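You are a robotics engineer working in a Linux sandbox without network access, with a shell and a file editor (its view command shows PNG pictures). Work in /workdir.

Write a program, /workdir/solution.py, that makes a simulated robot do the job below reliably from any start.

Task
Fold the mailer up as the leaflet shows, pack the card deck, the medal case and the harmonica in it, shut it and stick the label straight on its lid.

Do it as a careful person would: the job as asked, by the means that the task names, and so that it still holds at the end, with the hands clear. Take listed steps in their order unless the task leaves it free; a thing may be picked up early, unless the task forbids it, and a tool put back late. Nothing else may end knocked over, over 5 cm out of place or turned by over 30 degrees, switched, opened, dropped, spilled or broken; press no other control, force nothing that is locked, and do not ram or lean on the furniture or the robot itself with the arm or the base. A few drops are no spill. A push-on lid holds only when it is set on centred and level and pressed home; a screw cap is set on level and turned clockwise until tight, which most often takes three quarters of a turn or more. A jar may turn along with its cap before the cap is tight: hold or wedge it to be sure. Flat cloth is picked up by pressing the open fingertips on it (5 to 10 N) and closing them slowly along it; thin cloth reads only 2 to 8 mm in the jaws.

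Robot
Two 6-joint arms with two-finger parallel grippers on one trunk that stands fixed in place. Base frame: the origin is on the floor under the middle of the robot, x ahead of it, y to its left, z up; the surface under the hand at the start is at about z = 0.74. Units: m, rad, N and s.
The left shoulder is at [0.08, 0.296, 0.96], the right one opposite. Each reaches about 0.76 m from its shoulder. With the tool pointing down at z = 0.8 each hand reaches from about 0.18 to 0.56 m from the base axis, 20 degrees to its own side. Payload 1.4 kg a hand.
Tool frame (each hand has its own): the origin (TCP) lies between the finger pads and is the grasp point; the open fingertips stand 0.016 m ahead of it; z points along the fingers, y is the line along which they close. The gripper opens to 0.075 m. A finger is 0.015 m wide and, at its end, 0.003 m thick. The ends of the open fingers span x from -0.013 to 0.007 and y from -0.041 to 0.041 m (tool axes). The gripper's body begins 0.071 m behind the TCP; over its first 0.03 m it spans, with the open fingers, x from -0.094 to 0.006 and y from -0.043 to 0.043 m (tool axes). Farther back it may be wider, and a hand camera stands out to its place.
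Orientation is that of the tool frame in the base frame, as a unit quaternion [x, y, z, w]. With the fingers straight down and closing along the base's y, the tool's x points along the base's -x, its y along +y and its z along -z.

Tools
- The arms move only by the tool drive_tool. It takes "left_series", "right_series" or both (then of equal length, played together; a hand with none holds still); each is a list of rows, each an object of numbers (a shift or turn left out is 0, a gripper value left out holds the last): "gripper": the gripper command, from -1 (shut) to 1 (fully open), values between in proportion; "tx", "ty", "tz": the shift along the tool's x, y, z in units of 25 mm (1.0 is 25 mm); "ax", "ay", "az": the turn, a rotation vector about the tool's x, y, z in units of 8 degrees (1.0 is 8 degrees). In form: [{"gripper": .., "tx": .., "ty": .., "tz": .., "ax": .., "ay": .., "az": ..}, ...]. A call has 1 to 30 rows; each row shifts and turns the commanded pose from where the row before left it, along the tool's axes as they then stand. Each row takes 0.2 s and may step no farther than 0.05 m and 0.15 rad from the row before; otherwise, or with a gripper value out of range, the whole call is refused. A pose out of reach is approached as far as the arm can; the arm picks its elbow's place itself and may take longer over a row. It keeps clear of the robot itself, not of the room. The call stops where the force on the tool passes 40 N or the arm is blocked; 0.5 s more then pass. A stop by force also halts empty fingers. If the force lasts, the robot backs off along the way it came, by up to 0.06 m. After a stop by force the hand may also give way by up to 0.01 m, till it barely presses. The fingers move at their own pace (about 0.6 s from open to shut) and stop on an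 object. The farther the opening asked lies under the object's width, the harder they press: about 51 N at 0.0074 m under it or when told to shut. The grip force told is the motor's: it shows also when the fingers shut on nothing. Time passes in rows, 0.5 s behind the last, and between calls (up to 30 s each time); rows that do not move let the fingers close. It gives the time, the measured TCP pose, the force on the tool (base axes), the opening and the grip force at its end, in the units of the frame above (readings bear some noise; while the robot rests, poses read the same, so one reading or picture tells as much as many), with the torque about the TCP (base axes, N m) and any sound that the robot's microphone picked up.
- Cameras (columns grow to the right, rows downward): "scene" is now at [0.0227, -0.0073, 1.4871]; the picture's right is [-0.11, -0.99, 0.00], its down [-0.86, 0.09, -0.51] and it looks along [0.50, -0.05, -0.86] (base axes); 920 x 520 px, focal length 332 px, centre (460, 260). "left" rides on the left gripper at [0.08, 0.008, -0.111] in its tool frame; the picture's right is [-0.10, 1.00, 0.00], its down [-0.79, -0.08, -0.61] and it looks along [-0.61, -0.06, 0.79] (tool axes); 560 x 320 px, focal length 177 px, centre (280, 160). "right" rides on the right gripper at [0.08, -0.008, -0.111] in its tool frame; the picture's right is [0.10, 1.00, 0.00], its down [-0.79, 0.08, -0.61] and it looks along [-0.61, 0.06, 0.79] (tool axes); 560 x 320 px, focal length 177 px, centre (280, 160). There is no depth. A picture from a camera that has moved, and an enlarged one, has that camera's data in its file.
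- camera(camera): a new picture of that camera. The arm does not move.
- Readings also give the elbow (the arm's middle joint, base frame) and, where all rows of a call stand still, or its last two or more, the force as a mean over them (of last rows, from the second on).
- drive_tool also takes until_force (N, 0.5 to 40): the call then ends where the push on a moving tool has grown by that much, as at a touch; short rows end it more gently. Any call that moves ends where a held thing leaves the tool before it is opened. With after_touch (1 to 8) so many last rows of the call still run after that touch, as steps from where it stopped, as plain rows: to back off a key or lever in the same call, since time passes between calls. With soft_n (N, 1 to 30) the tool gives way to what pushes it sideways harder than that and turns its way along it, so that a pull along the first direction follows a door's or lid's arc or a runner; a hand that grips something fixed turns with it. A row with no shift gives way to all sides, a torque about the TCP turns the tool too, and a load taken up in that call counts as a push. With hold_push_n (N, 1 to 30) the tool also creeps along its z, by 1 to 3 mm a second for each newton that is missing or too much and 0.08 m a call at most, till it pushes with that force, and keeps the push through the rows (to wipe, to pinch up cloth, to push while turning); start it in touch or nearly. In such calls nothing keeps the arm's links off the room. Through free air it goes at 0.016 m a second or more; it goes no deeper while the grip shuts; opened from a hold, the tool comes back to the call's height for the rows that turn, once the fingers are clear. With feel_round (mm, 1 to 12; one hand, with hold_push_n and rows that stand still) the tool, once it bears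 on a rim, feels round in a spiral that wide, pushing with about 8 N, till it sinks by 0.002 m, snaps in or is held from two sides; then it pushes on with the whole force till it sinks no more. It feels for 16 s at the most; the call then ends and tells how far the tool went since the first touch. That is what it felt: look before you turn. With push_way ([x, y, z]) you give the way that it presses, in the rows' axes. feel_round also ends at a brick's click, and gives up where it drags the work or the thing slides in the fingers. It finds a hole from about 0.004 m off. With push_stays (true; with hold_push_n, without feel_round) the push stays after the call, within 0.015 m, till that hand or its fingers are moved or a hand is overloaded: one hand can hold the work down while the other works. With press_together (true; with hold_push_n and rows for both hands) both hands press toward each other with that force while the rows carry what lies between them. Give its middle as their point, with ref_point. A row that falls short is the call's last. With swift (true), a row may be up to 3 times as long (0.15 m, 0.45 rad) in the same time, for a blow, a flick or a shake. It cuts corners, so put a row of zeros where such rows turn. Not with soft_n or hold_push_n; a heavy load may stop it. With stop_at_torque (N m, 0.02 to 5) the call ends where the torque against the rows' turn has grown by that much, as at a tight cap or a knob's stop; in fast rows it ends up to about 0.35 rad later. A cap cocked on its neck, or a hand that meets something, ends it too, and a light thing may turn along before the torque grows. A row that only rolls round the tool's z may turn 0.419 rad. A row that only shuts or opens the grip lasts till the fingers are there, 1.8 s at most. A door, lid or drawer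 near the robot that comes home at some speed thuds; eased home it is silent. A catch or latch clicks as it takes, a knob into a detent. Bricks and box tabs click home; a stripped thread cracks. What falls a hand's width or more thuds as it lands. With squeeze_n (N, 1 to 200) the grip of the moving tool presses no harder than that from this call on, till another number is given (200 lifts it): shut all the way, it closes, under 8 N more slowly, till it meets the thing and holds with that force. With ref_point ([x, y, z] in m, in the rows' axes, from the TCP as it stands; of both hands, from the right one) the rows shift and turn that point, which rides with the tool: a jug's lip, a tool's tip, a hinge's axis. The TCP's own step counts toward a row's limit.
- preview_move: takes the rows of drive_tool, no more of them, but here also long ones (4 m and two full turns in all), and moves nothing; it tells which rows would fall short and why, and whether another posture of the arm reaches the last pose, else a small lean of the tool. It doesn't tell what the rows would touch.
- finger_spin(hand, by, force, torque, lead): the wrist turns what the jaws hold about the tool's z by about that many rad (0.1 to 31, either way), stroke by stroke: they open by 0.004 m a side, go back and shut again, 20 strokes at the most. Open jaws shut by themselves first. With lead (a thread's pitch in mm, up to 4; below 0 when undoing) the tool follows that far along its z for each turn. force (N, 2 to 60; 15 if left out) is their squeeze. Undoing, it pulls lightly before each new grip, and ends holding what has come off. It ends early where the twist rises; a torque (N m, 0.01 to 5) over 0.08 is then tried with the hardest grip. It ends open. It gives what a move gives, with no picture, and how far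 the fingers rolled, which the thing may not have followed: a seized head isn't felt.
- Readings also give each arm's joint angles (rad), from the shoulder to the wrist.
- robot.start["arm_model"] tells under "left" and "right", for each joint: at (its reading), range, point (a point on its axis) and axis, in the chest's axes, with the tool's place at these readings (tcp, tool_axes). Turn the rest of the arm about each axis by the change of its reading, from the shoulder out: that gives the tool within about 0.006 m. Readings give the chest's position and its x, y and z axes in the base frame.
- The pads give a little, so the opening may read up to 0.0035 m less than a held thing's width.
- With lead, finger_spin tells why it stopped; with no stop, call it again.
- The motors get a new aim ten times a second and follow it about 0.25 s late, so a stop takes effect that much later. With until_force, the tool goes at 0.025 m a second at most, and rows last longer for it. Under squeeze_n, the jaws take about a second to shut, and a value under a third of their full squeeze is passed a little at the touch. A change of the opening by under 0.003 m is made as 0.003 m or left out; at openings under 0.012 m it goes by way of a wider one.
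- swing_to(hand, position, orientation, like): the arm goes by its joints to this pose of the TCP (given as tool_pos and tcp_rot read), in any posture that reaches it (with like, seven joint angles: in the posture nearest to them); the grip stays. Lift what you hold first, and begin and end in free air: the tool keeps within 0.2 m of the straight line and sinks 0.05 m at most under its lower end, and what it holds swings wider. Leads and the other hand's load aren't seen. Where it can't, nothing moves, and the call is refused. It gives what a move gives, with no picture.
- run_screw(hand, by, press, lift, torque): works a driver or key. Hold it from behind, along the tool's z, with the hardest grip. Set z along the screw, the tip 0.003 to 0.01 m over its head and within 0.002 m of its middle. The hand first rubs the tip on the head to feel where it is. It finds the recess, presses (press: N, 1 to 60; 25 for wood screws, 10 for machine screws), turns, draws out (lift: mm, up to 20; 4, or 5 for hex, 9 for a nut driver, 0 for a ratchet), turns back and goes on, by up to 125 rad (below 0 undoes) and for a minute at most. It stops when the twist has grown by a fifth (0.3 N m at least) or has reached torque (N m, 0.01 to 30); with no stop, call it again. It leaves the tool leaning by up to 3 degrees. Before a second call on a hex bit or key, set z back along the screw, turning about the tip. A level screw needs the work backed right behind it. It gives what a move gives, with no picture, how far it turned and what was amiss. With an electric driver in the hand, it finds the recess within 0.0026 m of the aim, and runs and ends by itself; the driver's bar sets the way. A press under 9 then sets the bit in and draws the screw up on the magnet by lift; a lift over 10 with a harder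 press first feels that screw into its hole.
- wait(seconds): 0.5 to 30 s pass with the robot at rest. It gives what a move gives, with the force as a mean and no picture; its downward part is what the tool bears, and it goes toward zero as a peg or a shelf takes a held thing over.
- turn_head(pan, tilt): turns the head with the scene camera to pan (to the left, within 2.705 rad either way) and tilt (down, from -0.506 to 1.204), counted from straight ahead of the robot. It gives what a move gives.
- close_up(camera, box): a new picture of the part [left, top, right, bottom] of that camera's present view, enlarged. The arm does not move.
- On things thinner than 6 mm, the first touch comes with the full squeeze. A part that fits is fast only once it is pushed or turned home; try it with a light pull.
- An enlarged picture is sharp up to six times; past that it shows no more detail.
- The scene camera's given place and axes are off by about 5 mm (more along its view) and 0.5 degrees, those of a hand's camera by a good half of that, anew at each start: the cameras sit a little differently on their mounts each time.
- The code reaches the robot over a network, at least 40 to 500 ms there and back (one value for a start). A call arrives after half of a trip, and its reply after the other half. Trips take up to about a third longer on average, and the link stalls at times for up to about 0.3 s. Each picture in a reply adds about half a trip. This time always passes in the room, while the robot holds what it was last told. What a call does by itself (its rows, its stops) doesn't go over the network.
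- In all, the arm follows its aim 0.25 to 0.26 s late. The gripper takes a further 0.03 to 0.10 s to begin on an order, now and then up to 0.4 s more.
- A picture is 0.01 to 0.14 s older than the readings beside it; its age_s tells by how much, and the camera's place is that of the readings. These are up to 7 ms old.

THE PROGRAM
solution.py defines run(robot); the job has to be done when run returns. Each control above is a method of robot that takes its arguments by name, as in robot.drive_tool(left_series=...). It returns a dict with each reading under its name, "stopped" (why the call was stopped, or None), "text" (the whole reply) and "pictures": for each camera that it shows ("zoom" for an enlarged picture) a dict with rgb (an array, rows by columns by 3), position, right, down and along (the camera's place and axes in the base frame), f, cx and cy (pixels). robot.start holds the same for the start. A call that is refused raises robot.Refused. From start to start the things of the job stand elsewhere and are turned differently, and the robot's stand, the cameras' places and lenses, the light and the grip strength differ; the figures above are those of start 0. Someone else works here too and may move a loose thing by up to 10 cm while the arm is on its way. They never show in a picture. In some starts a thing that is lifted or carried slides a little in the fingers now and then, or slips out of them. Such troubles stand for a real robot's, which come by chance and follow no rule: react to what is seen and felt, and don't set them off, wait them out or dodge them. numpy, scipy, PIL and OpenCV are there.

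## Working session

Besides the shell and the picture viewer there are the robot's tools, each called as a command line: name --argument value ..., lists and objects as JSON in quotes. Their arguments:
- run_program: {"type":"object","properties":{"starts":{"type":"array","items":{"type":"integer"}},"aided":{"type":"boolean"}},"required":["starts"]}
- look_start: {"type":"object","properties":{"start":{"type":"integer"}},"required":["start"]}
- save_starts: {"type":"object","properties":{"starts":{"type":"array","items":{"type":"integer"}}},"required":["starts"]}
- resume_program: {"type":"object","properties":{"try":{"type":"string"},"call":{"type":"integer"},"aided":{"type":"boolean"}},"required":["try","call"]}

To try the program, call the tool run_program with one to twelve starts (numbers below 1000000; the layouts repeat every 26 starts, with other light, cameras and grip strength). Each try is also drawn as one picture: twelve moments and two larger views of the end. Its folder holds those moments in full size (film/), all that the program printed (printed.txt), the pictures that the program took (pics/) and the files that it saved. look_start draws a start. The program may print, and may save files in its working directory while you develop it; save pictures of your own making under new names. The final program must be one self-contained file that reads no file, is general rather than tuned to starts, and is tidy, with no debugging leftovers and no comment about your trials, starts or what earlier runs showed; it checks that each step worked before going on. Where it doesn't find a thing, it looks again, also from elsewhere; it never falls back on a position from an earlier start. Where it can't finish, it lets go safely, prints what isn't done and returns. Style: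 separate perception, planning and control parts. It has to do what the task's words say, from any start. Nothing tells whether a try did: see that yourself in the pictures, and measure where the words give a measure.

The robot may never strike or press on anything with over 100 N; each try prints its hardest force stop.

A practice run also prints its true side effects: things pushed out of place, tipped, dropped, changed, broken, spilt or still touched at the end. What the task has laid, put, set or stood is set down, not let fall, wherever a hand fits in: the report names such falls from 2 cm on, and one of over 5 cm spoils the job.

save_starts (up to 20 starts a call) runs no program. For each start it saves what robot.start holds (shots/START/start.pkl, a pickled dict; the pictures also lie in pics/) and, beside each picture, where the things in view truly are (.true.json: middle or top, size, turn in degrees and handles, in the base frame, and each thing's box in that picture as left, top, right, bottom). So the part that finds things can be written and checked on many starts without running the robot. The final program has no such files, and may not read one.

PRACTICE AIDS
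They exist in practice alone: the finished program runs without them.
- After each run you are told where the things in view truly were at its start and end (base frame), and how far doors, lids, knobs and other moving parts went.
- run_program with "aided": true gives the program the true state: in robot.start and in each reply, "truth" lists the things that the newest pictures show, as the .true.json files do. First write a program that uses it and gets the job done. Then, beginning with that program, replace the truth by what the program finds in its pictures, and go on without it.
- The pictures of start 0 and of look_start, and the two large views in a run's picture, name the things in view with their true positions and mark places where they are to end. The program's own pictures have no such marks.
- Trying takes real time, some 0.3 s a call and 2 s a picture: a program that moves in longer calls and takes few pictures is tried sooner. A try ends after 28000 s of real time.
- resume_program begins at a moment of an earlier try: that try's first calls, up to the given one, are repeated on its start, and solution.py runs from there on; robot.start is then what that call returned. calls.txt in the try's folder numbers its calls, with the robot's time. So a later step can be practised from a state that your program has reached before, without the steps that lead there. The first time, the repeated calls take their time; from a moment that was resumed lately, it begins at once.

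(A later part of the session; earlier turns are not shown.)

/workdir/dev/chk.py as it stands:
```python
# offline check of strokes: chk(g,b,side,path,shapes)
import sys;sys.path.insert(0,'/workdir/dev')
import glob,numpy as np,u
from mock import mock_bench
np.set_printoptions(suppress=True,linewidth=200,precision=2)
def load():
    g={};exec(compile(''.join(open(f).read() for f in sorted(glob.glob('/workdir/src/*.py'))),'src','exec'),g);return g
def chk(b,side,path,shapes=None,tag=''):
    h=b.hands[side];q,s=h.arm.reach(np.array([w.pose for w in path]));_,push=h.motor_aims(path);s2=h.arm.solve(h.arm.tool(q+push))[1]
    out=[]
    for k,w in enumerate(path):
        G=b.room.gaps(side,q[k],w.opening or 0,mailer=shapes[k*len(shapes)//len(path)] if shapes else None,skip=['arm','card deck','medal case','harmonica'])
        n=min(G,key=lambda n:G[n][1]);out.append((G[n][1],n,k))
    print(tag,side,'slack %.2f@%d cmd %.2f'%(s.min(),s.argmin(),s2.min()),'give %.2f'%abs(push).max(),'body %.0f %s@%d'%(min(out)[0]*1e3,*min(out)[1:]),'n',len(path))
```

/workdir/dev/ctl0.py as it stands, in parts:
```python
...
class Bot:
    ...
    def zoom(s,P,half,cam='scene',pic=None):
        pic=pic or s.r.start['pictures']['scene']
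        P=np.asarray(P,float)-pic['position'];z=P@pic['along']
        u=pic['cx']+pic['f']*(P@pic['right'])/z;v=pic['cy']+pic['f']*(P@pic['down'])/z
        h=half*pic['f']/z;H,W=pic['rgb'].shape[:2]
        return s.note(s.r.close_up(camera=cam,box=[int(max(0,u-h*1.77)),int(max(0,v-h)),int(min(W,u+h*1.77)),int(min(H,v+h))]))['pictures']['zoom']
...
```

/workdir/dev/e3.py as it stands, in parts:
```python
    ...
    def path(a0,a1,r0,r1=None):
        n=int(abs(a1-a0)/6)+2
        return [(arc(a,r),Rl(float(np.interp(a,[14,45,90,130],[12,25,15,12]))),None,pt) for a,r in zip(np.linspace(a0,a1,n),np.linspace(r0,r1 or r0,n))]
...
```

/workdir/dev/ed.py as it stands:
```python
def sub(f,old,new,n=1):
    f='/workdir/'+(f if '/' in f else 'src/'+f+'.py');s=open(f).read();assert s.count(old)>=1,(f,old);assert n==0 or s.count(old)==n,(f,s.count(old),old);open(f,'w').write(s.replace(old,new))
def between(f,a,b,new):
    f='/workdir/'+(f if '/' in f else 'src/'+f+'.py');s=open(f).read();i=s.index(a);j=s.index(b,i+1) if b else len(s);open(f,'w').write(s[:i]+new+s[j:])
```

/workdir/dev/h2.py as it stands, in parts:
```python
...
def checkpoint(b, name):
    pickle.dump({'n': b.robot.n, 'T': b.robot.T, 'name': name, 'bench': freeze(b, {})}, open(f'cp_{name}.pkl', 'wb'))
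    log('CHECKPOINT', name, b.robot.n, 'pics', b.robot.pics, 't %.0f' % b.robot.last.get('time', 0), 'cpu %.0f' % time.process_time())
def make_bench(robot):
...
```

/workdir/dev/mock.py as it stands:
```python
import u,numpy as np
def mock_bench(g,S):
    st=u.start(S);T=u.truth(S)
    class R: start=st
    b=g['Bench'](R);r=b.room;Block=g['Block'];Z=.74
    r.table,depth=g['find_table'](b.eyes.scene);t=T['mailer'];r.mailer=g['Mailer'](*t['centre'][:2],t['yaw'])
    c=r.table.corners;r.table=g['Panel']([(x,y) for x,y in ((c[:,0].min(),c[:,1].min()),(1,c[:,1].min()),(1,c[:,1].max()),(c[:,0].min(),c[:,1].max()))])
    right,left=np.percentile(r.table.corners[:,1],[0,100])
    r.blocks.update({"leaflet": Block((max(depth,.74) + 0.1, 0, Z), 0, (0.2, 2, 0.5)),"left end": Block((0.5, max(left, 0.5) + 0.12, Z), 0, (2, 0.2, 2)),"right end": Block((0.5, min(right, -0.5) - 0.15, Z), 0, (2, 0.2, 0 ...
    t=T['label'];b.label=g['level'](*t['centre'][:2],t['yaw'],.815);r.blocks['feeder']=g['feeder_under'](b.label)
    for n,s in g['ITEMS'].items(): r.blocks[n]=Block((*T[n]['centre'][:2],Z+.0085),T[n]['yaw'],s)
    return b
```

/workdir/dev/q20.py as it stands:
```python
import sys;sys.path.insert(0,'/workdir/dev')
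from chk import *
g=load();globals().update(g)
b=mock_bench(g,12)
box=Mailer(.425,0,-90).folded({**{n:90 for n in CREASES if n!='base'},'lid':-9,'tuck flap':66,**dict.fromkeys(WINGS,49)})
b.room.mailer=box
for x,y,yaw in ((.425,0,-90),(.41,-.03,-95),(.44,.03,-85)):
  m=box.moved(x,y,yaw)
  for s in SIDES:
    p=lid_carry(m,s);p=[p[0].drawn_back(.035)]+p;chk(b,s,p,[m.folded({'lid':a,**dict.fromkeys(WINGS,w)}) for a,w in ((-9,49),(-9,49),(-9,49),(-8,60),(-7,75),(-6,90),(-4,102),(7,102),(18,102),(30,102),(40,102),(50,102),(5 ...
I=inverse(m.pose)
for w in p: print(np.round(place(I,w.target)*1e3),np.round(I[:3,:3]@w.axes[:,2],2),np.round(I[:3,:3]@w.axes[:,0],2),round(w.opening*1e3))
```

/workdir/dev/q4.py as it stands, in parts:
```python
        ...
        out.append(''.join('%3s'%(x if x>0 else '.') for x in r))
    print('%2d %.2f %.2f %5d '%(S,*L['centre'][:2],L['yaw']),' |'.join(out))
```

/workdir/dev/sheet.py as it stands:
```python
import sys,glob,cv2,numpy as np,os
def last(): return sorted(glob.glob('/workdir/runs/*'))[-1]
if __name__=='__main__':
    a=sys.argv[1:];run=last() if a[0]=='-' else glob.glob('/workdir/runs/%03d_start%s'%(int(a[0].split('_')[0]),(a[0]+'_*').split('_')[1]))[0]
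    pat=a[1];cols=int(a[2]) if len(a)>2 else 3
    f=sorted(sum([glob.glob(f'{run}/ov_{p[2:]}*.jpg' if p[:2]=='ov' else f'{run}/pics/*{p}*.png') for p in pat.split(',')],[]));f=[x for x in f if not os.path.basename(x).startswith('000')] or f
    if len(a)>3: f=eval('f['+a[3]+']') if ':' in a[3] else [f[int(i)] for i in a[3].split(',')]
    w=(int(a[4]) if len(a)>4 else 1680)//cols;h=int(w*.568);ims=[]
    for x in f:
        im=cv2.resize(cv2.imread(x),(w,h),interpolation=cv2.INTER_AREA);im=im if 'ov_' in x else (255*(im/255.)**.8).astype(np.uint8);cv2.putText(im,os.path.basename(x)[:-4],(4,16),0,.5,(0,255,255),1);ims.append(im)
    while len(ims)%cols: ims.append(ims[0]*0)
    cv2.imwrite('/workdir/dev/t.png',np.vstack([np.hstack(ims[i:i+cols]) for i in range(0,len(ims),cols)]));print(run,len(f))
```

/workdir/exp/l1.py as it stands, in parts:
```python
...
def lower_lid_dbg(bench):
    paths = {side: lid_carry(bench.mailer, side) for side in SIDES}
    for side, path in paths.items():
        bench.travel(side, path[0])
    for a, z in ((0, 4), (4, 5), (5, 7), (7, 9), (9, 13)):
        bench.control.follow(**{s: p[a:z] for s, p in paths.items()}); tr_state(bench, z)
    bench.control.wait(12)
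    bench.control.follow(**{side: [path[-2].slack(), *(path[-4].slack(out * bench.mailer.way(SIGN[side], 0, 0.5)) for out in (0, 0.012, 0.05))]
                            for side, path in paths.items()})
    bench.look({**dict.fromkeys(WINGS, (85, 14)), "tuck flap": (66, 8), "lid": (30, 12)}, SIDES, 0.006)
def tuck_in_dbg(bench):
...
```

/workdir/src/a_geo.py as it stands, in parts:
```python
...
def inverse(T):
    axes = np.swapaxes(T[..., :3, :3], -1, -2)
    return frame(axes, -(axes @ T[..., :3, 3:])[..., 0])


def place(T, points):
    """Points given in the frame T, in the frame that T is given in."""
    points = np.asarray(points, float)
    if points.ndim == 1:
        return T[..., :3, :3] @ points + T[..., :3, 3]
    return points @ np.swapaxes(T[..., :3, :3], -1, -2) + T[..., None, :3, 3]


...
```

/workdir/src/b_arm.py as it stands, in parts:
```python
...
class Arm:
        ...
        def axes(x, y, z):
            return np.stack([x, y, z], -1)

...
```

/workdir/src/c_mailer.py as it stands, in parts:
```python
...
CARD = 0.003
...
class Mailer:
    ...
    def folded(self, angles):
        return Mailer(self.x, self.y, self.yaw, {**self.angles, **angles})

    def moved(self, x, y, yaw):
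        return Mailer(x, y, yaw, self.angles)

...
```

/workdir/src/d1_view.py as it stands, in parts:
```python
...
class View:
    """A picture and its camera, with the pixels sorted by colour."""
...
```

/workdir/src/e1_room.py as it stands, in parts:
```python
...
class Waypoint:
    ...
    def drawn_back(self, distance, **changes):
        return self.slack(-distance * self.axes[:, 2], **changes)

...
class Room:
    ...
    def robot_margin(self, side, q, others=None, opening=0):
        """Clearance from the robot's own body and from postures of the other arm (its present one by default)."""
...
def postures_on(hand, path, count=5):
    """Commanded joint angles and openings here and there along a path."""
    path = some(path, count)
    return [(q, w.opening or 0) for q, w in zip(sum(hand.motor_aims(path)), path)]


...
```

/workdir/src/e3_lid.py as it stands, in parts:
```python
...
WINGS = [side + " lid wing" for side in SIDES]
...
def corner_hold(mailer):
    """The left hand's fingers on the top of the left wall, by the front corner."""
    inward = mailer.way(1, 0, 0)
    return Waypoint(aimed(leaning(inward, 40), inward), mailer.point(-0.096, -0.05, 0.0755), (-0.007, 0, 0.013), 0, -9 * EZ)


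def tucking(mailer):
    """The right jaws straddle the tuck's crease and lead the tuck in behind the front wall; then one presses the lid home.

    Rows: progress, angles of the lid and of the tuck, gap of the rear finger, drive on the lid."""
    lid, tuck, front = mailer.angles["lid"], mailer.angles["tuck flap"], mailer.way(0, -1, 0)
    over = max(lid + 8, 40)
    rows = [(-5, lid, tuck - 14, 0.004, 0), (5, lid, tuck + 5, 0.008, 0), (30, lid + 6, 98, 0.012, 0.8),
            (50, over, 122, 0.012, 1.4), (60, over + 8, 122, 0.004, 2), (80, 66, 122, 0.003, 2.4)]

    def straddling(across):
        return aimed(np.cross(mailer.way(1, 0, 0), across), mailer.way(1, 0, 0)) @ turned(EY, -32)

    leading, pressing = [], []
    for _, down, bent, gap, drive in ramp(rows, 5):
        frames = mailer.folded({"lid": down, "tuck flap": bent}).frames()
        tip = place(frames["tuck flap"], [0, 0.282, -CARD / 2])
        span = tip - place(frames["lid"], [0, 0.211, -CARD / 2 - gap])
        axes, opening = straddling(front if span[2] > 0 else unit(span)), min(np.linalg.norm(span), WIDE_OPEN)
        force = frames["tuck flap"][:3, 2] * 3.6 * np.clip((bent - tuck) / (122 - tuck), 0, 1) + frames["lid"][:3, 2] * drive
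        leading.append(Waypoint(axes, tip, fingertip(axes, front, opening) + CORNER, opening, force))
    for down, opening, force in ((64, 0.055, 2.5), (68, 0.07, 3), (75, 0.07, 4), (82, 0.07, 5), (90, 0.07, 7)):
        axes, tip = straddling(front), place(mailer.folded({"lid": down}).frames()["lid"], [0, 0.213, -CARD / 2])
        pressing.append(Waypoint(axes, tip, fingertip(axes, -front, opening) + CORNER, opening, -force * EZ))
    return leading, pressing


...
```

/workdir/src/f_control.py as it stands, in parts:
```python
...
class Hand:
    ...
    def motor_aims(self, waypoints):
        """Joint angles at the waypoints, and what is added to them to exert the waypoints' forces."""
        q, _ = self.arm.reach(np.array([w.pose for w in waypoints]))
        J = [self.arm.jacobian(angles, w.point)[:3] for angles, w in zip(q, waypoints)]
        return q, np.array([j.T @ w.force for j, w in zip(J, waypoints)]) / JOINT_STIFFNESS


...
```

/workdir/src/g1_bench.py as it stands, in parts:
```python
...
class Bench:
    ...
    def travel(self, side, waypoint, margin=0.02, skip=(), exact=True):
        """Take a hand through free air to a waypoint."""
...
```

```bash
cd /workdir; python3 - <<'E'
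import sys; sys.path.insert(0,'dev')
from ed import *
sub('e3_lid','''    rows = [(-5, lid, tuck - 14, 0.004, 0), (5, lid, tuck + 5, 0.008, 0), (30, lid + 6, 98, 0.012, 0.8),
            (50, over, 122, 0.012, 1.4), (60, over + 8, 122, 0.004, 2), (80, 66, 122, 0.003, 2.4)]
''','''    rows = [(-5, lid, tuck - 12, 0.004, 0), (5, lid, tuck + 5, 0.007, 0), (30, lid + 5, 98, 0.008, 0),
            (50, over, 122, 0.004, 0.5), (60, over + 6, 122, 0, 2.5), (80, 66, 122, 0, 4)]
''')
sub('e3_lid','[0, 0.282, -CARD / 2]','[0, 0.289, -CARD / 2]')
sub('e3_lid','[0, 0.211, -CARD / 2 - gap]','[0, 0.215, -CARD / 2 - gap]')
sub('e3_lid','frames["tuck flap"][:3, 2] * 3.6 *','frames["tuck flap"][:3, 2] * 5.5 *')
sub('e3_lid','((64, 0.055, 2.5), (68, 0.07, 3), (75, 0.07, 4),','((66, 0.055, 4.5), (70, 0.07, 4.5), (75, 0.07, 4.5),')
sub('e3_lid','[0, 0.213, -CARD / 2]','[0, 0.215, -CARD / 2]')
sub('exp/l1.py','''        bench.travel(side, path[0])
    for a, z in ((0, 4), (4, 5), (5, 7), (7, 9), (9, 13)):''','''        bench.travel(side, path[0].drawn_back(.035))
    for a, z in ((0, 2), (2, 4), (4, 6), (6, 8), (8, 10), (10, 13)):''')
E
cat >> dev/q20.py <<'E'
for x,y,yaw in ((.425,0,-90),(.41,-.03,-95),(.44,.03,-85),(.40,0,-90)):
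  m=box.moved(x,y,yaw).folded({'lid':35,**dict.fromkeys(WINGS,88)});a,c=tucking(m);chk(b,'right',a+c,[m.folded({'lid':90,'tuck flap':90})]);chk(b,'left',[corner_hold(m)],[m])
  h=corner_hold(m);o=postures_on(b.hands['left'],[h],1);print(np.round(1e3*b.room.robot_margin('right',sum(b.hands['right'].motor_aims(a+c)),o,.05)))
I=inverse(m.pose)
for w in a+c: print(np.round(place(I,w.target)*1e3),np.round(I[:3,:3]@w.axes[:,2],2),np.round(I[:3,:3]@w.force,1),round(w.opening*1e3))
E
python3 dev/q20.py | tail -37; cat > exp/l3.py <<'E'
def run(robot):
    VERBOSE[0] = 1; b = make_bench(robot); BENCHES.append(b)
    lower_lid_dbg(b); checkpoint(b, '9_tuck'); tuck_in_dbg(b)
E
dev/mk dbg+l1+l3 78_12:9_lower
```

```text
[ 66. -59. 107.] [-0.89  0.2  -0.42] [ 0.19 -0.67 -0.72] 40
 right slack 0.62@18 cmd 0.62 give 0.06 body 43 body@18 n 24
 left slack 0.24@0 cmd 0.24 give 0.13 body 49 mailer@0 n 1
[51. 47. 43. 38. 35. 32. 29. 27. 26. 25. 25. 25. 26. 32. 38. 36. 36. 38. 41. 31. 36. 36. 37. 44.]
 right slack 0.52@18 cmd 0.52 give 0.06 body 36 body@18 n 24
 left slack 0.26@0 cmd 0.26 give 0.13 body 49 mailer@0 n 1
[51. 48. 43. 39. 35. 32. 29. 27. 26. 25. 25. 24. 26. 31. 38. 36. 36. 37. 35. 31. 36. 37. 38. 44.]
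 right slack 0.53@0 cmd 0.53 give 0.06 body 50 mailer@18 n 24
 left slack 0.23@0 cmd 0.23 give 0.12 body 49 mailer@0 n 1
[51. 47. 42. 38. 34. 31. 29. 27. 26. 26. 25. 25. 27. 32. 39. 36. 36. 38. 42. 31. 36. 35. 37. 44.]
 right slack 0.56@18 cmd 0.56 give 0.06 body 35 body@18 n 24
 left slack 0.22@0 cmd 0.22 give 0.12 body 49 mailer@0 n 1
[50. 46. 42. 37. 34. 31. 28. 27. 25. 25. 24. 24. 26. 32. 38. 36. 36. 38. 33. 32. 37. 36. 38. 45.]
[  0. -49. 169.] [-0.53  0.   -0.85] [0. 0. 0.] 70
[  0. -49. 163.] [-0.53  0.   -0.85] [0. 0. 0.] 68
[  0. -48. 158.] [-0.53  0.   -0.85] [ 0.   0.1 -0.4] 67
[  0. -48. 152.] [-0.53  0.   -0.85] [ 0.   0.3 -0.9] 66
[  0. -48. 147.] [-0.53  0.   -0.85] [ 0.   0.7 -1.3] 64
[  0. -47. 142.] [-0.53  0.03 -0.85] [ 0.   1.1 -1.6] 63
[  0. -46. 137.] [-0.53  0.09 -0.84] [ 0.   1.5 -1.9] 61
[  0. -45. 133.] [-0.53  0.15 -0.83] [ 0.   2.1 -2.1] 59
[  0. -43. 128.] [-0.53  0.21 -0.82] [ 0.   2.7 -2.2] 56
[  0. -40. 125.] [-0.53  0.26 -0.81] [ 0.   3.3 -2.2] 53
[  0. -37. 121.] [-0.53  0.31 -0.79] [ 0.   3.9 -2.2] 50
[  0. -34. 118.] [-0.53  0.37 -0.76] [ 0.   4.5 -2. ] 46
[  0. -32. 115.] [-0.53  0.41 -0.74] [ 0.   4.7 -1.9] 43
[  0. -34. 111.] [-0.53  0.44 -0.72] [ 0.   4.2 -2.4] 41
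[  0. -36. 105.] [-0.53  0.47 -0.7 ] [ 0.   3.8 -2.7] 40
[  0. -38.  99.] [-0.53  0.52 -0.67] [ 0.   3.8 -2.8] 40
[ -0. -40.  92.] [-0.53  0.57 -0.63] [ 0.   3.8 -2.8] 40
[ -0. -41.  85.] [-0.53  0.61 -0.59] [ 0.   3.8 -2.8] 40
[  0. -42.  78.] [-0.53  0.65 -0.54] [ 0.   3.8 -2.9] 40
[  0. -16. 108.] [-0.53  0.   -0.85] [ 0.   0.  -4.5] 55
[  0. -18. 103.] [-0.53  0.   -0.85] [ 0.   0.  -4.5] 70
[  0. -21.  96.] [-0.53  0.   -0.85] [ 0.   0.  -4.5] 70
[  0. -23.  86.] [-0.53  0.   -0.85] [ 0.  0. -5.] 70
[  0. -24.  74.] [-0.53  0.   -0.85] [ 0.  0. -7.] 70
resume runs/078_start12 call 423
```

resume_program --try "078_start12" --call 423 --aided true

```text
start 12: the program ran to its end; ended at 1227 s after 50 calls; force stops 0; side effects: none; picture: runs/081_start12/film.png
truly, at the start (base frame, m): mailer middle [0.41, 0.033, 0.741], turned -87.0 degrees; card deck middle [0.47, 0.441, 0.748], turned -139.0 degrees; mailer inside top [0.414, 0.033, 0.743], turned -87.0 degrees; medal case middle [0.597, 0.334, 0.748], turned -174.0 degrees; harmonica middle [0.296, -0.266, 0.748], turned -151.0 degrees; label middle [0.524, -0.319, 0.815], turned -88.0 degrees; mailer left front ear middle [0.31, 0.15, 0.741], turned to -0.0 degrees (shut 90.0, open 0.0); mailer left wall top middle [0.402, 0.208, 0.741], turned to 0.0 degrees (shut 90.0, open 0.0); mailer left inner wall middle [0.4, 0.247, 0.741], turned to 0.0 degrees (shut 90.0, open 0.0); mailer left outer wall middle [0.403, 0.168, 0.741], turned to -0.0 degrees (shut 90.0, open 0.0); mailer right front ear middle [0.321, -0.093, 0.741], turned to -0.0 degrees (shut 90.0, open 0.0); mailer front wall middle [0.315, 0.029, 0.741], turned to -0.0 degrees (shut 90.0, open 0.0); mailer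 left back ear middle [0.498, 0.159, 0.741], turned to 0.0 degrees (shut 90.0, open 0.0); mailer right outer wall middle [0.416, -0.102, 0.741], turned to -0.0 degrees (shut 90.0, open 0.0); mailer right wall top middle [0.418, -0.142, 0.741], turned to 0.0 degrees (shut 90.0, open 0.0); mailer back wall middle [0.505, 0.037, 0.741], turned to -0.0 degrees (shut 90.0, open 0.0)
truly, at the end (base frame, m): mailer middle [0.428, -0.027, 0.741], turned -95.0 degrees; medal case middle [0.419, -0.023, 0.768], turned 176.0 degrees; harmonica middle [0.423, -0.027, 0.785], turned -95.0 degrees; label middle [0.524, -0.319, 0.815], turned -88.0 degrees; mailer right wall top middle [0.42, -0.122, 0.815], turned to 81.4 degrees (shut 90.0, open 0.0); mailer right front ear middle [0.387, -0.119, 0.777], turned to 89.5 degrees (shut 90.0, open 0.0); mailer right outer wall middle [0.42, -0.125, 0.778], turned to 89.7 degrees (shut 90.0, open 0.0); mailer right inner wall middle [0.42, -0.118, 0.78], turned to 98.0 degrees (shut 90.0, open 0.0); mailer right lid wing middle [0.422, -0.114, 0.785], turned to 89.2 degrees (shut 90.0, open 0.0); mailer left front ear middle [0.403, 0.071, 0.777], turned to 89.5 degrees (shut 90.0, open 0.0); mailer left wall top middle [0.436, 0.068, 0.814], turned to 90.5 degrees (shut 90.0, open 0.0); label feeder middle [0.562, -0.318, 0.777], turned -88.0 degrees; mailer left outer wall middle [0.436, 0.071, 0.778], turned to 89.6 degrees (shut 90.0, open 0.0); mailer front wall middle [0.369, -0.022, 0.778], turned to 89.3 degrees (shut 90.0, open 0.0); mailer tuck flap middle [0.372, -0.022, 0.777], turned to 88.4 degrees (shut 90.0, open 0.0); mailer left inner wall middle [0.436, 0.064, 0.778], turned to 88.9 degrees (shut 90.0, open 0.0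)
truly, parts that move: mailer left front ear turns from 90 (shut) to 0 (open) degrees: -0 at the start, -0 to 89.6 on the way, 89.5 at the end; mailer left wall top turns from 90 (shut) to 0 (open) degrees: 0 at the start, 0 to 90.5 on the way, 90.5 at the end; mailer left inner wall turns from 90 (shut) to 0 (open) degrees: 0 at the start, 0 to 88.9 on the way, 88.9 at the end; mailer left outer wall turns from 90 (shut) to 0 (open) degrees: -0 at the start, -0 to 89.9 on the way, 89.6 at the end; mailer right front ear turns from 90 (shut) to 0 (open) degrees: -0 at the start, -0 to 89.5 on the way, 89.5 at the end; mailer front wall turns from 90 (shut) to 0 (open) degrees: -0 at the start, -0 to 89.8 on the way, 89.3 at the end; mailer left back ear turns from 90 (shut) to 0 (open) degrees: 0 at the start, 0 to 0 on the way, 0 at the end; mailer right outer wall turns from 90 (shut) to 0 (open) degrees: -0 at the start, -0 to 89.7 on the way, 89.7 at the end
```

```bash
cd /workdir; grep -v SNAP runs/081_start12/log.txt | tail -60 | cut -c1-200; python3 dev/sheet.py 81_12 ov 4 0:20 1400
```

```text
   430 lower_lid_dbg l at(-69 65 190) miss(3 -1 4) F(1 -0 -3) w72
   430 lower_lid_dbg r at(68 67 190) miss(-2 -2 3) F(-1 0 -3) w69
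  TRUTH 431 2 LID=-8 TF=80 LLW=49 RLW=49 [420. -26.] -95.0 0
   432 lower_lid_dbg l at(-69 62 190) miss(3 -2 3) F(1 0 -2) w62
   432 lower_lid_dbg r at(69 63 190) miss(-3 -3 3) F(-1 -0 -1) w60
  TRUTH 433 4 LID=-7 TF=76 LLW=68 RLW=66 [421. -26.] -95.0 0
   434 lower_lid_dbg l at(-68 56 191) miss(2 -2 2) F(2 0 -2) w52
   434 lower_lid_dbg r at(68 57 191) miss(-2 -2 3) F(-2 -1 -2) w52
  TRUTH 435 6 LID=-3 TF=69 LLW=102 RLW=99 [421. -26.] -95.0 0
   436 lower_lid_dbg l at(-68 10 182) miss(2 -2 0) F(3 -0 -2) w52
   436 lower_lid_dbg r at(68 11 180) miss(-2 -3 2) F(-3 -1 -2) w52
  TRUTH 437 8 LID=19 TF=69 LLW=101 RLW=98 [421. -26.] -95.0 0
   438 lower_lid_dbg l at(-67 -30 154) miss(1 1 2) F(3 -0 -2) w49
   438 lower_lid_dbg r at(67 -28 154) miss(-1 -1 2) F(-3 0 -1) w49
  TRUTH 439 10 TF=69 LLW=100 RLW=97 [421. -26.] -95.0 0
   440 lower_lid_dbg l at(-69 -58 104) miss(3 2 5) F(4 1 -1) w41
   440 lower_lid_dbg r at(68 -57 106) miss(-2 0 3) F(-3 0 -1) w41
  TRUTH 441 13 TF=69 LLW=96 RLW=91 [425. -26.] -95.0 0
   443 lower_lid_dbg l at(-112 -29 178) miss(1 0 0) F(-1 -2 -1) w50
   443 lower_lid_dbg r at(112 -28 180) miss(-1 -1 -1) F(-0 1 0) w47
  LOOK 446 0.435 -0.030 -95.2 e+8,-3,-0.2 w0.01 LID=37(37) TF=66(67) LLW=89(88) RFE=83(90) RBE=84(90) RLW=87(88) RWT=90(82) RIW=89(98)
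CHECKPOINT 9_tuck 446 pics 9 t 1165 cpu 5
   449 tuck_in_dbg l at(-96 -51 72) miss(0 1 3) F(0 0 -9) w0
   452 tuck_in_dbg r at(-1 -54 151) miss(1 -1 -0) F(-0 0 -2) w67
  TRUTH 453 3 LID=37 TF=69 LLW=88 RLW=88 FW=90 [427. -27.] -95.0 0
   454 tuck_in_dbg r at(-1 -49 135) miss(1 -4 0) F(0 1 -2) w64
  TRUTH 455 6 LID=40 TF=86 LLW=89 RLW=88 FW=90 [427. -27.] -95.0 0
   456 tuck_in_dbg r at(0 -40 124) miss(-0 -8 -2) F(0 1 -1) w55
  TRUTH 457 9 LID=42 TF=104 LLW=89 RLW=88 FW=90 [428. -27.] -95.0 0
   458 tuck_in_dbg r at(0 -26 120) miss(-0 -12 -8) F(-0 3 -2) w46
  TRUTH 459 12 LID=41 TF=121 LLW=88 RLW=88 FW=90 [428. -27.] -95.0 0
   460 tuck_in_dbg r at(2 -27 109) miss(-2 -13 -9) F(-1 3 -4) w40
  TRUTH 461 15 LID=45 TF=125 LLW=88 RLW=88 FW=90 [428. -27.] -95.0 0
   462 tuck_in_dbg r at(2 -33 91) miss(-2 -10 -9) F(-0 2 -3) w40
  TRUTH 463 18 LID=56 TF=125 LLW=89 RLW=88 FW=90 [428. -27.] -95.0 0
   464 tuck_in_dbg r at(3 -13 98) miss(-3 -8 4) F(0 -1 -3) w70
  TRUTH 465 21 LID=69 TF=104 LLW=89 RLW=89 FW=90 [428. -27.] -95.0 0
   466 tuck_in_dbg l at(-136 -49 96) miss(0 -1 -1) F(-0 0 0) w0
   467 tuck_in_dbg r at(4 -19 69) miss(-4 -6 4) F(-0 -2 -5) w70
   469 release r at(25 -18 104) miss(1 -2 -1) F(0 -0 1) w70
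   470 let_go r at(50 -17 145) miss(1 -0 1) F(0 -0 1) w75
  LOOK 473 0.436 -0.030 -95.1 e+8,-3,-0.1 w0.01 LID=91 TF=86(88) RFE=83(90) ROW=93(90) RWT=90(81) RIW=89(98)
/workdir/runs/081_start12 17
```

View /workdir/dev/t.png

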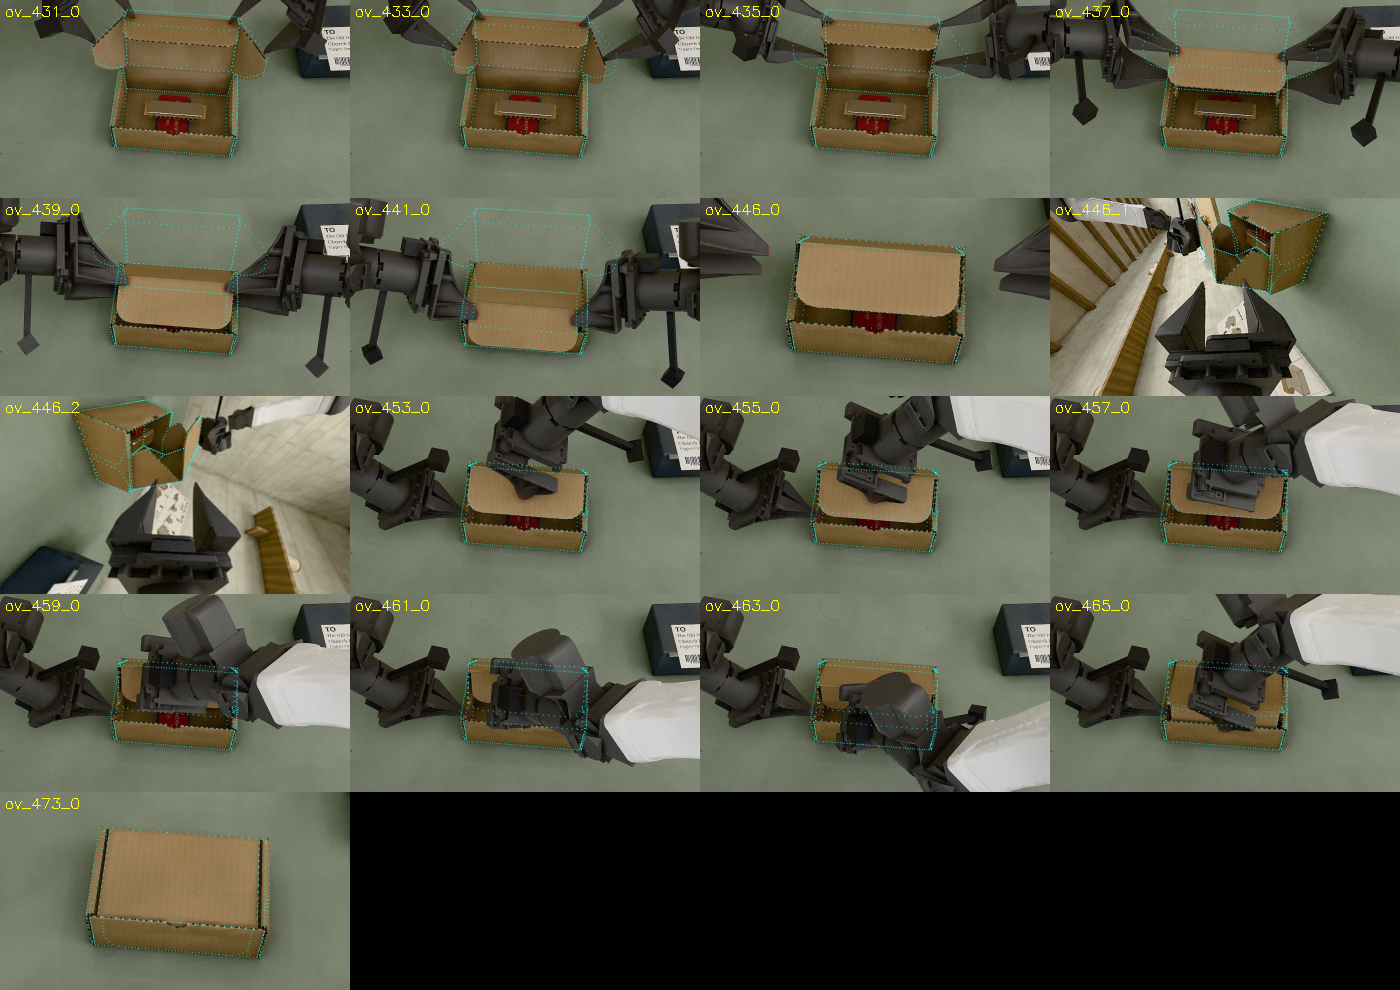

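```bash
cd /workdir; cat src/d1_view.py; ls runs/077_start2/pics | tail -70 | head -30 | tr '\n' ' '; grep -h LOOK runs/077_start*/log.txt | grep -o ' w0\.[0-9]*' | sort | uniq -c | tr '\n' ' '
```

```text
# ======================================================================
# Perception: pictures
# ======================================================================

class View:
    """A picture and its camera, with the pixels sorted by colour."""

    def __init__(self, picture, correction=np.eye(4), tint=None):
        axes = Rotation.from_matrix(np.transpose([picture[name] for name in ("right", "down", "along")])).as_matrix()
        self.stated = frame(axes, picture["position"])
        self.pose = correction @ self.stated
        self.f, self.centre = picture["f"], np.array([picture["cx"], picture["cy"]]) - 0.5
        self.size = np.array(picture["rgb"].shape[1::-1])
        logs = np.log(cv2.GaussianBlur(picture["rgb"].astype(np.float32), (0, 0), 0.8) + 6)
        self.light = logs[..., 1]
        chroma = logs[..., ::2] - logs[..., 1:2]
        self.tint = self.table_tint(chroma) if tint is None else tint
        self.red, self.blue = np.moveaxis(chroma - self.tint.astype(np.float32), -1, 0)
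        self.cardness = np.clip((self.red - 0.04) / 0.2, 0, 1)
        self.table = (np.abs(self.red) < 0.06) & (self.blue < 0.1) & (self.blue > -0.6)
        self.card = (self.red > 0.17) & (self.red < 0.4 - 0.15 * self.blue) & (self.blue < -0.07)
        ground = self.light[(self.table & (self.blue < 0.05)) | self.card]
        self.ground_light = np.median(ground if len(ground) else self.light)

    @property
    def eye(self):
        return self.pose[:3, 3]

    def table_tint(self, chroma):
        """The table's colour: of the two common hues where the table must be, the card's is the redder."""
        spots = np.stack(np.meshgrid(np.arange(0.3, 0.7, 0.008), np.arange(-0.55, 0.55, 0.008), TABLE_Z), -1)
        values, light = (self.sample(image, spots.reshape(-1, 3), np.nan) for image in (chroma, self.light))
        values = values[(values.sum(1) < -0.1) & (light > np.nanpercentile(np.r_[light, 0], 80) - 0.6)]
        if len(values) < 50:
            return np.zeros(2)
        support = np.sum(np.all(np.abs(values[::5, None] - values) < [0.02, 0.05], axis=-1), axis=1)
        least_red = values[::5][support > support.max() / 5, 0].min()
        return np.median(values[values[:, 0] < least_red + 0.1], axis=0)

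    def pixels(self, points):
        local = (points - self.eye) @ self.pose[:3, :3]
        return self.centre + self.f * local[..., :2] / np.maximum(local[..., 2:], 1e-4)

    def rays(self, pixels):
        local = np.concatenate([(pixels - self.centre) / self.f, np.ones_like(pixels[..., :1])], -1)
        return local @ self.pose[:3, :3].T

    def at_height(self, pixels, z):
        rays = self.rays(np.asarray(pixels, float))
        return self.eye + rays * ((z - self.eye[2]) / np.minimum(rays[..., 2:], -1e-3))

    def sample(self, image, points, outside=0):
        """The image's values where the points show in it."""
        pixels = np.clip(self.pixels(points), -9, 9999).astype(np.float32).reshape(-1, 2)
        grid = np.resize(pixels, (len(pixels) // 512 + 1, 512, 2))
        values = cv2.remap(image.astype(np.float32, copy=False), grid, None, cv2.INTER_LINEAR,
                           borderValue=(outside,) * 4)
        return values.reshape(-1, *image.shape[2:])[:len(pixels)].reshape(points.shape[:-1] + image.shape[2:])

    def scale(self, point):
        """Pixels to a metre at a point's distance."""
        return self.f / np.linalg.norm(point - self.eye)

    def known(self, width):
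        """Pixels that show card or table and are at least `width` pixels away from anything else."""
        plain = cv2.morphologyEx((self.card | self.table).astype(np.uint8), cv2.MORPH_CLOSE, disc(width))
        return cv2.erode(plain, disc(width)).astype(np.float32)


def disc(radius):
    return cv2.getStructuringElement(cv2.MORPH_ELLIPSE, (2 * round(radius) + 1,) * 2)


def peaks(profiles, offsets):
    """Where each profile peaks, near peaks being preferred, and how high."""
    index = np.clip(np.argmax(profiles * (1 - 0.5 * (offsets / offsets[-1]) ** 2), axis=1), 1, len(offsets) - 2)
    before, top, after = (profiles[np.arange(len(index)), index + k] for k in (-1, 0, 1))
    shift = np.clip((before - after) / np.minimum(2 * (before - 2 * top + after), -1e-9), -1, 1)
    return offsets[index] + shift * (offsets[1] - offsets[0]), np.where((top >= before) & (top >= after), top, 0)


def robust_step(rates, misses, weights, softness, pull, spread):
    """Least-squares change of some numbers that minds outliers little; the prior wants the change `pull`."""
    change = np.zeros(len(spread))
    for _ in range(4):
        trust = weights / (1 + ((misses - rates @ change) / softness) ** 2)
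        information = rates.T * trust @ rates + np.diag(spread ** -2.0)
        change = np.linalg.solve(information, rates.T @ (trust * misses) + pull / spread ** 2)
    return change, information
323_zoom.json 323_zoom.png 324_left.json 324_left.png 333_zoom.json 333_zoom.png 334_left.json 334_left.png 343_zoom.json 343_zoom.png 347_left.json 347_left.png 360_left.json 360_left.png 373_right.json 373_right.png 385_zoom.json 385_zoom.png 398_zoom.json 398_zoom.png 399_left.json 399_left.png 400_right.json 400_right.png 414_zoom.json 414_zoom.png 415_right.json 415_right.png 425_zoom.json 425_zoom.png       2  w0.00      18  w0.01      17  w0.02      24  w0.03      24  w0.04      25  w0.05      19  w0.06      19  w0.07      11  w0.08       8  w0.09       9  w0.10      10  w0.11      15  w0.12       8  w0.13      11  w0.14       8  w0.15       3  w0.16       1  w0.17       2  w0.19       3  w0.20       1  w0.21       2  w0.22       1  w0.23       3  w0.24       2  w0.25       2  w0.26       1  w0.27       1  w0.28       2  w0.29       1  w0.30       1  w0.31       1  w0.38       2  w0.40 
```

```bash
cd /workdir; cat > dev/q21.py <<'E'
import sys;sys.path.insert(0,'/workdir/dev')
from chk import *
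import json,cv2
g=load();globals().update(g)
def pic(f):
    j=json.load(open(f[:-4]+'.json'));j['rgb']=cv2.imread(f)[...,::-1];return j
out=[]
for r,n in (('077_start2','398_zoom'),('077_start2','414_zoom'),('077_start5',None),('077_start1',None)):
    fs=sorted(glob.glob(f'/workdir/runs/{r}/pics/*zoom.png'));f=[x for x in fs if n and n in x] or [fs[-7 if r[-1]=='5' else 33]]
    s=sorted(glob.glob(f'/workdir/runs/{r}/pics/*scene.png'))[0]
    t=View(pic(s)).tint;v=View(pic(f[0]),tint=t);im=cv2.imread(f[0]);m=im*0;m[v.card]=(0,128,255);m[v.table]=(0,160,0)
    out.append(np.hstack([cv2.resize(x,(600,340)) for x in (im,m)]))
cv2.imwrite('/workdir/dev/t.png',np.vstack(out))
E
python3 dev/q21.py
```

```text
(no output)
```

View /workdir/dev/t.png

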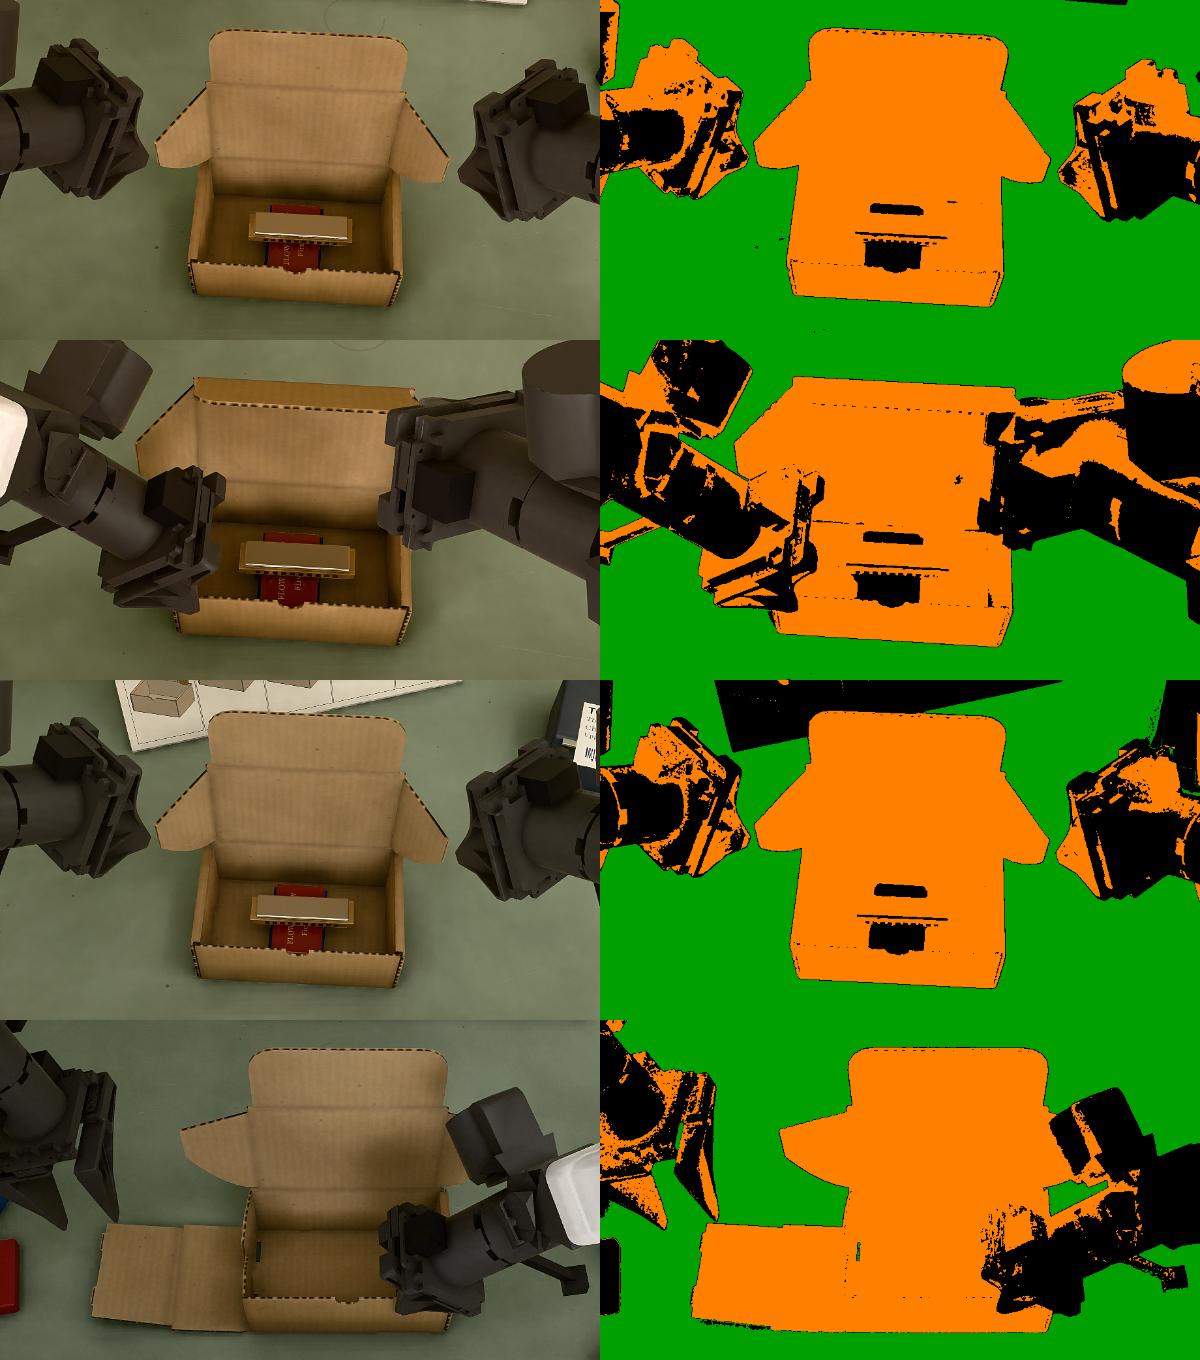

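```bash
cd /workdir; cat > dev/q22.py <<'E'
import sys;sys.path.insert(0,'/workdir/dev')
from chk import *
import json,cv2
g=load();globals().update(g)
def pic(f):
    j=json.load(open(f[:-4]+'.json'));j['rgb']=cv2.imread(f)[...,::-1];return j
out=[]
for r in ('077_start2','077_start5','077_start1','077_start12','077_start7','077_start16','073_start3','073_start9'):
    fs=sorted(glob.glob(f'/workdir/runs/{r}/pics/*zoom.png'));s=sorted(glob.glob(f'/workdir/runs/{r}/pics/*scene.png'))[0]
    t=View(pic(s)).tint;H=np.zeros((200,300));H2=np.zeros((200,300))
    for f in fs[12:50:2]:
        v=View(pic(f),tint=t);m=v.card
        H+=np.histogram2d(-(v.light-v.ground_light)[m],v.blue[m],(200,300),((-1,2),(-1.2,0)))[0]
        m=m&(v.light<v.ground_light-.3)
        H2+=np.histogram2d(v.red[m],v.blue[m],(200,300),((0.1,.6),(-1.2,0)))[0]
    im=np.hstack([np.log1p(x)/np.log1p(x.max())*255 for x in (H,H2)]).astype(np.uint8);im=cv2.applyColorMap(im,cv2.COLORMAP_JET)
    for k in range(0,600,25): cv2.line(im,(k,195),(k,200),(255,255,255))
    cv2.putText(im,r+' %.2f %.2f'%tuple(t),(4,14),0,.45,(255,255,255));out.append(im)
cv2.imwrite('/workdir/dev/t.png',np.vstack([np.hstack(out[i:i+2]) for i in range(0,8,2)]))
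E
python3 dev/q22.py
```

```text
(no output)
```

View /workdir/dev/t.png

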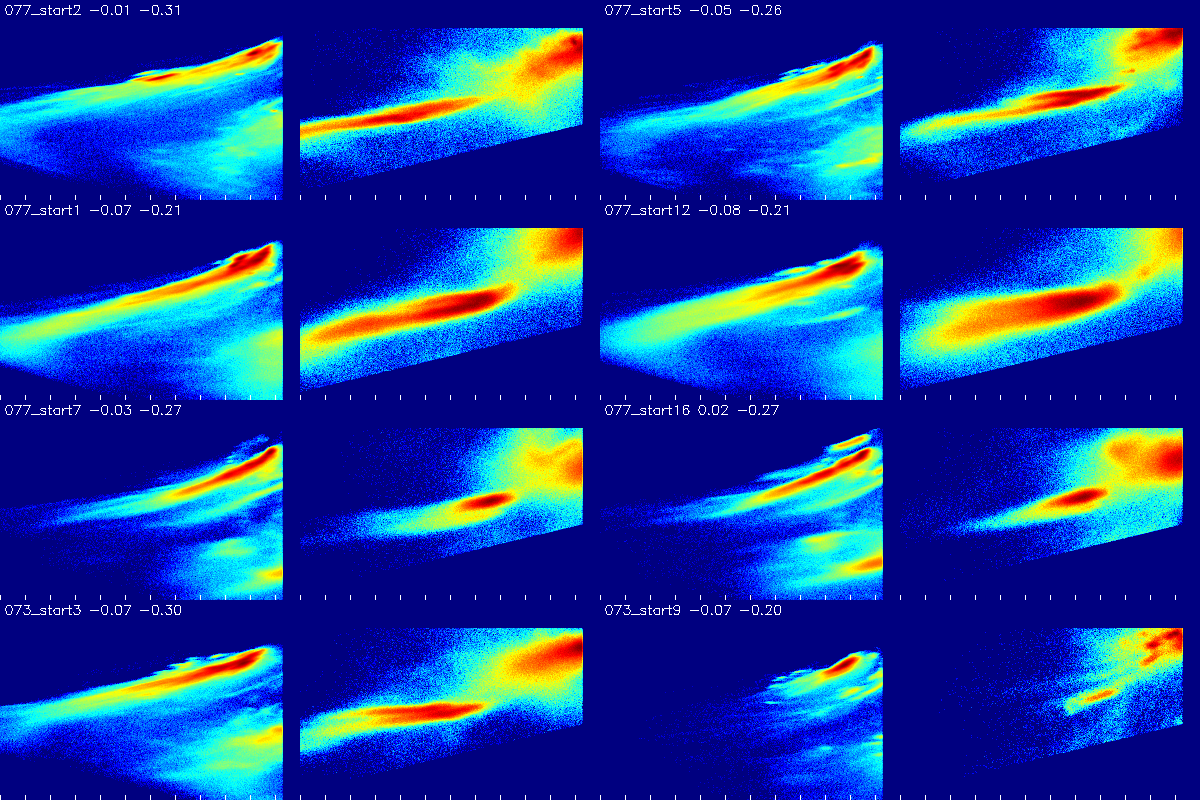

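```bash
cd /workdir; python3 - <<'E'
import sys; sys.path.insert(0,'dev')
from ed import *
sub('d1_view','''        self.card = (self.red > 0.17) & (self.red < 0.4 - 0.15 * self.blue) & (self.blue < -0.07)
        ground = self.light[(self.table & (self.blue < 0.05)) | self.card]
        self.ground_light = np.median(ground if len(ground) else self.light)
''','''        brownish = (self.red > 0.17) & (self.red < 0.4 - 0.15 * self.blue) & (self.blue < -0.07)
        ground = self.light[(self.table & (self.blue < 0.05)) | brownish]
        self.ground_light = np.median(ground if len(ground) else self.light)
        # Card gets more yellow in the shade; the grey hands do not.
        self.card = brownish & (self.ground_light - self.light < 0.42 - 1.25 * self.blue)
''')
sub('e3_lid','''(50, over, 122, 0.004, 0.5), (60, over + 6, 122, 0, 2.5), (80, 66, 122, 0, 4)]''','''(50, over, 121, 0.004, 1), (60, over + 6, 121, 0, 4), (80, 66, 121, 0, 5.5), (85, 67, 119, 0, 6)]''')
sub('e3_lid','frames["tuck flap"][:3, 2] * 5.5 * np.clip((bent - tuck) / (122 - tuck), 0, 1)','frames["tuck flap"][:3, 2] * 4.8 * np.clip((bent - tuck) / (121 - tuck), 0, 1)')
sub('e3_lid','((66, 0.055, 4.5), (70, 0.07, 4.5), (75, 0.07, 4.5),','((67, 0.055, 5.5), (70, 0.07, 5), (75, 0.07, 5),')
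E
cat > dev/q21.py <<'E'
import sys;sys.path.insert(0,'/workdir/dev')
from chk import *
import json,cv2
g=load();globals().update(g)
def pic(f):
    j=json.load(open(f[:-4]+'.json'));j['rgb']=cv2.imread(f)[...,::-1];return j
out=[]
for r,cam,k in (('077_start2','zoom',38),('077_start2','left',-4),('077_start5','zoom',20),('077_start5','right',16),('077_start16','zoom',16),('077_start16','left',12),('077_start12','zoom',30),('077_start12','right',-4),('077_start7','zoom',14),('077_start1','left',18)):
    fs=sorted(glob.glob(f'/workdir/runs/{r}/pics/*{cam}.png'));f=fs[k]
    s=sorted(glob.glob(f'/workdir/runs/{r}/pics/*{"scene" if cam=="zoom" else cam}.png'))[0]
    t=View(pic(s)).tint;v=View(pic(f),tint=t);im=cv2.imread(f);m=im*0;m[(v.red > 0.17) & (v.red < 0.4 - 0.15 * v.blue) & (v.blue < -0.07)]=(255,0,0);m[v.card]=(0,128,255);m[v.table]=(0,160,0)
    out.append(np.hstack([cv2.resize(x,(350,198)) for x in (im,m)]))
cv2.imwrite('/workdir/dev/t.png',np.vstack([np.hstack(out[i:i+2]) for i in range(0,10,2)]))
E
python3 dev/q21.py
```

```text
(no output)
```

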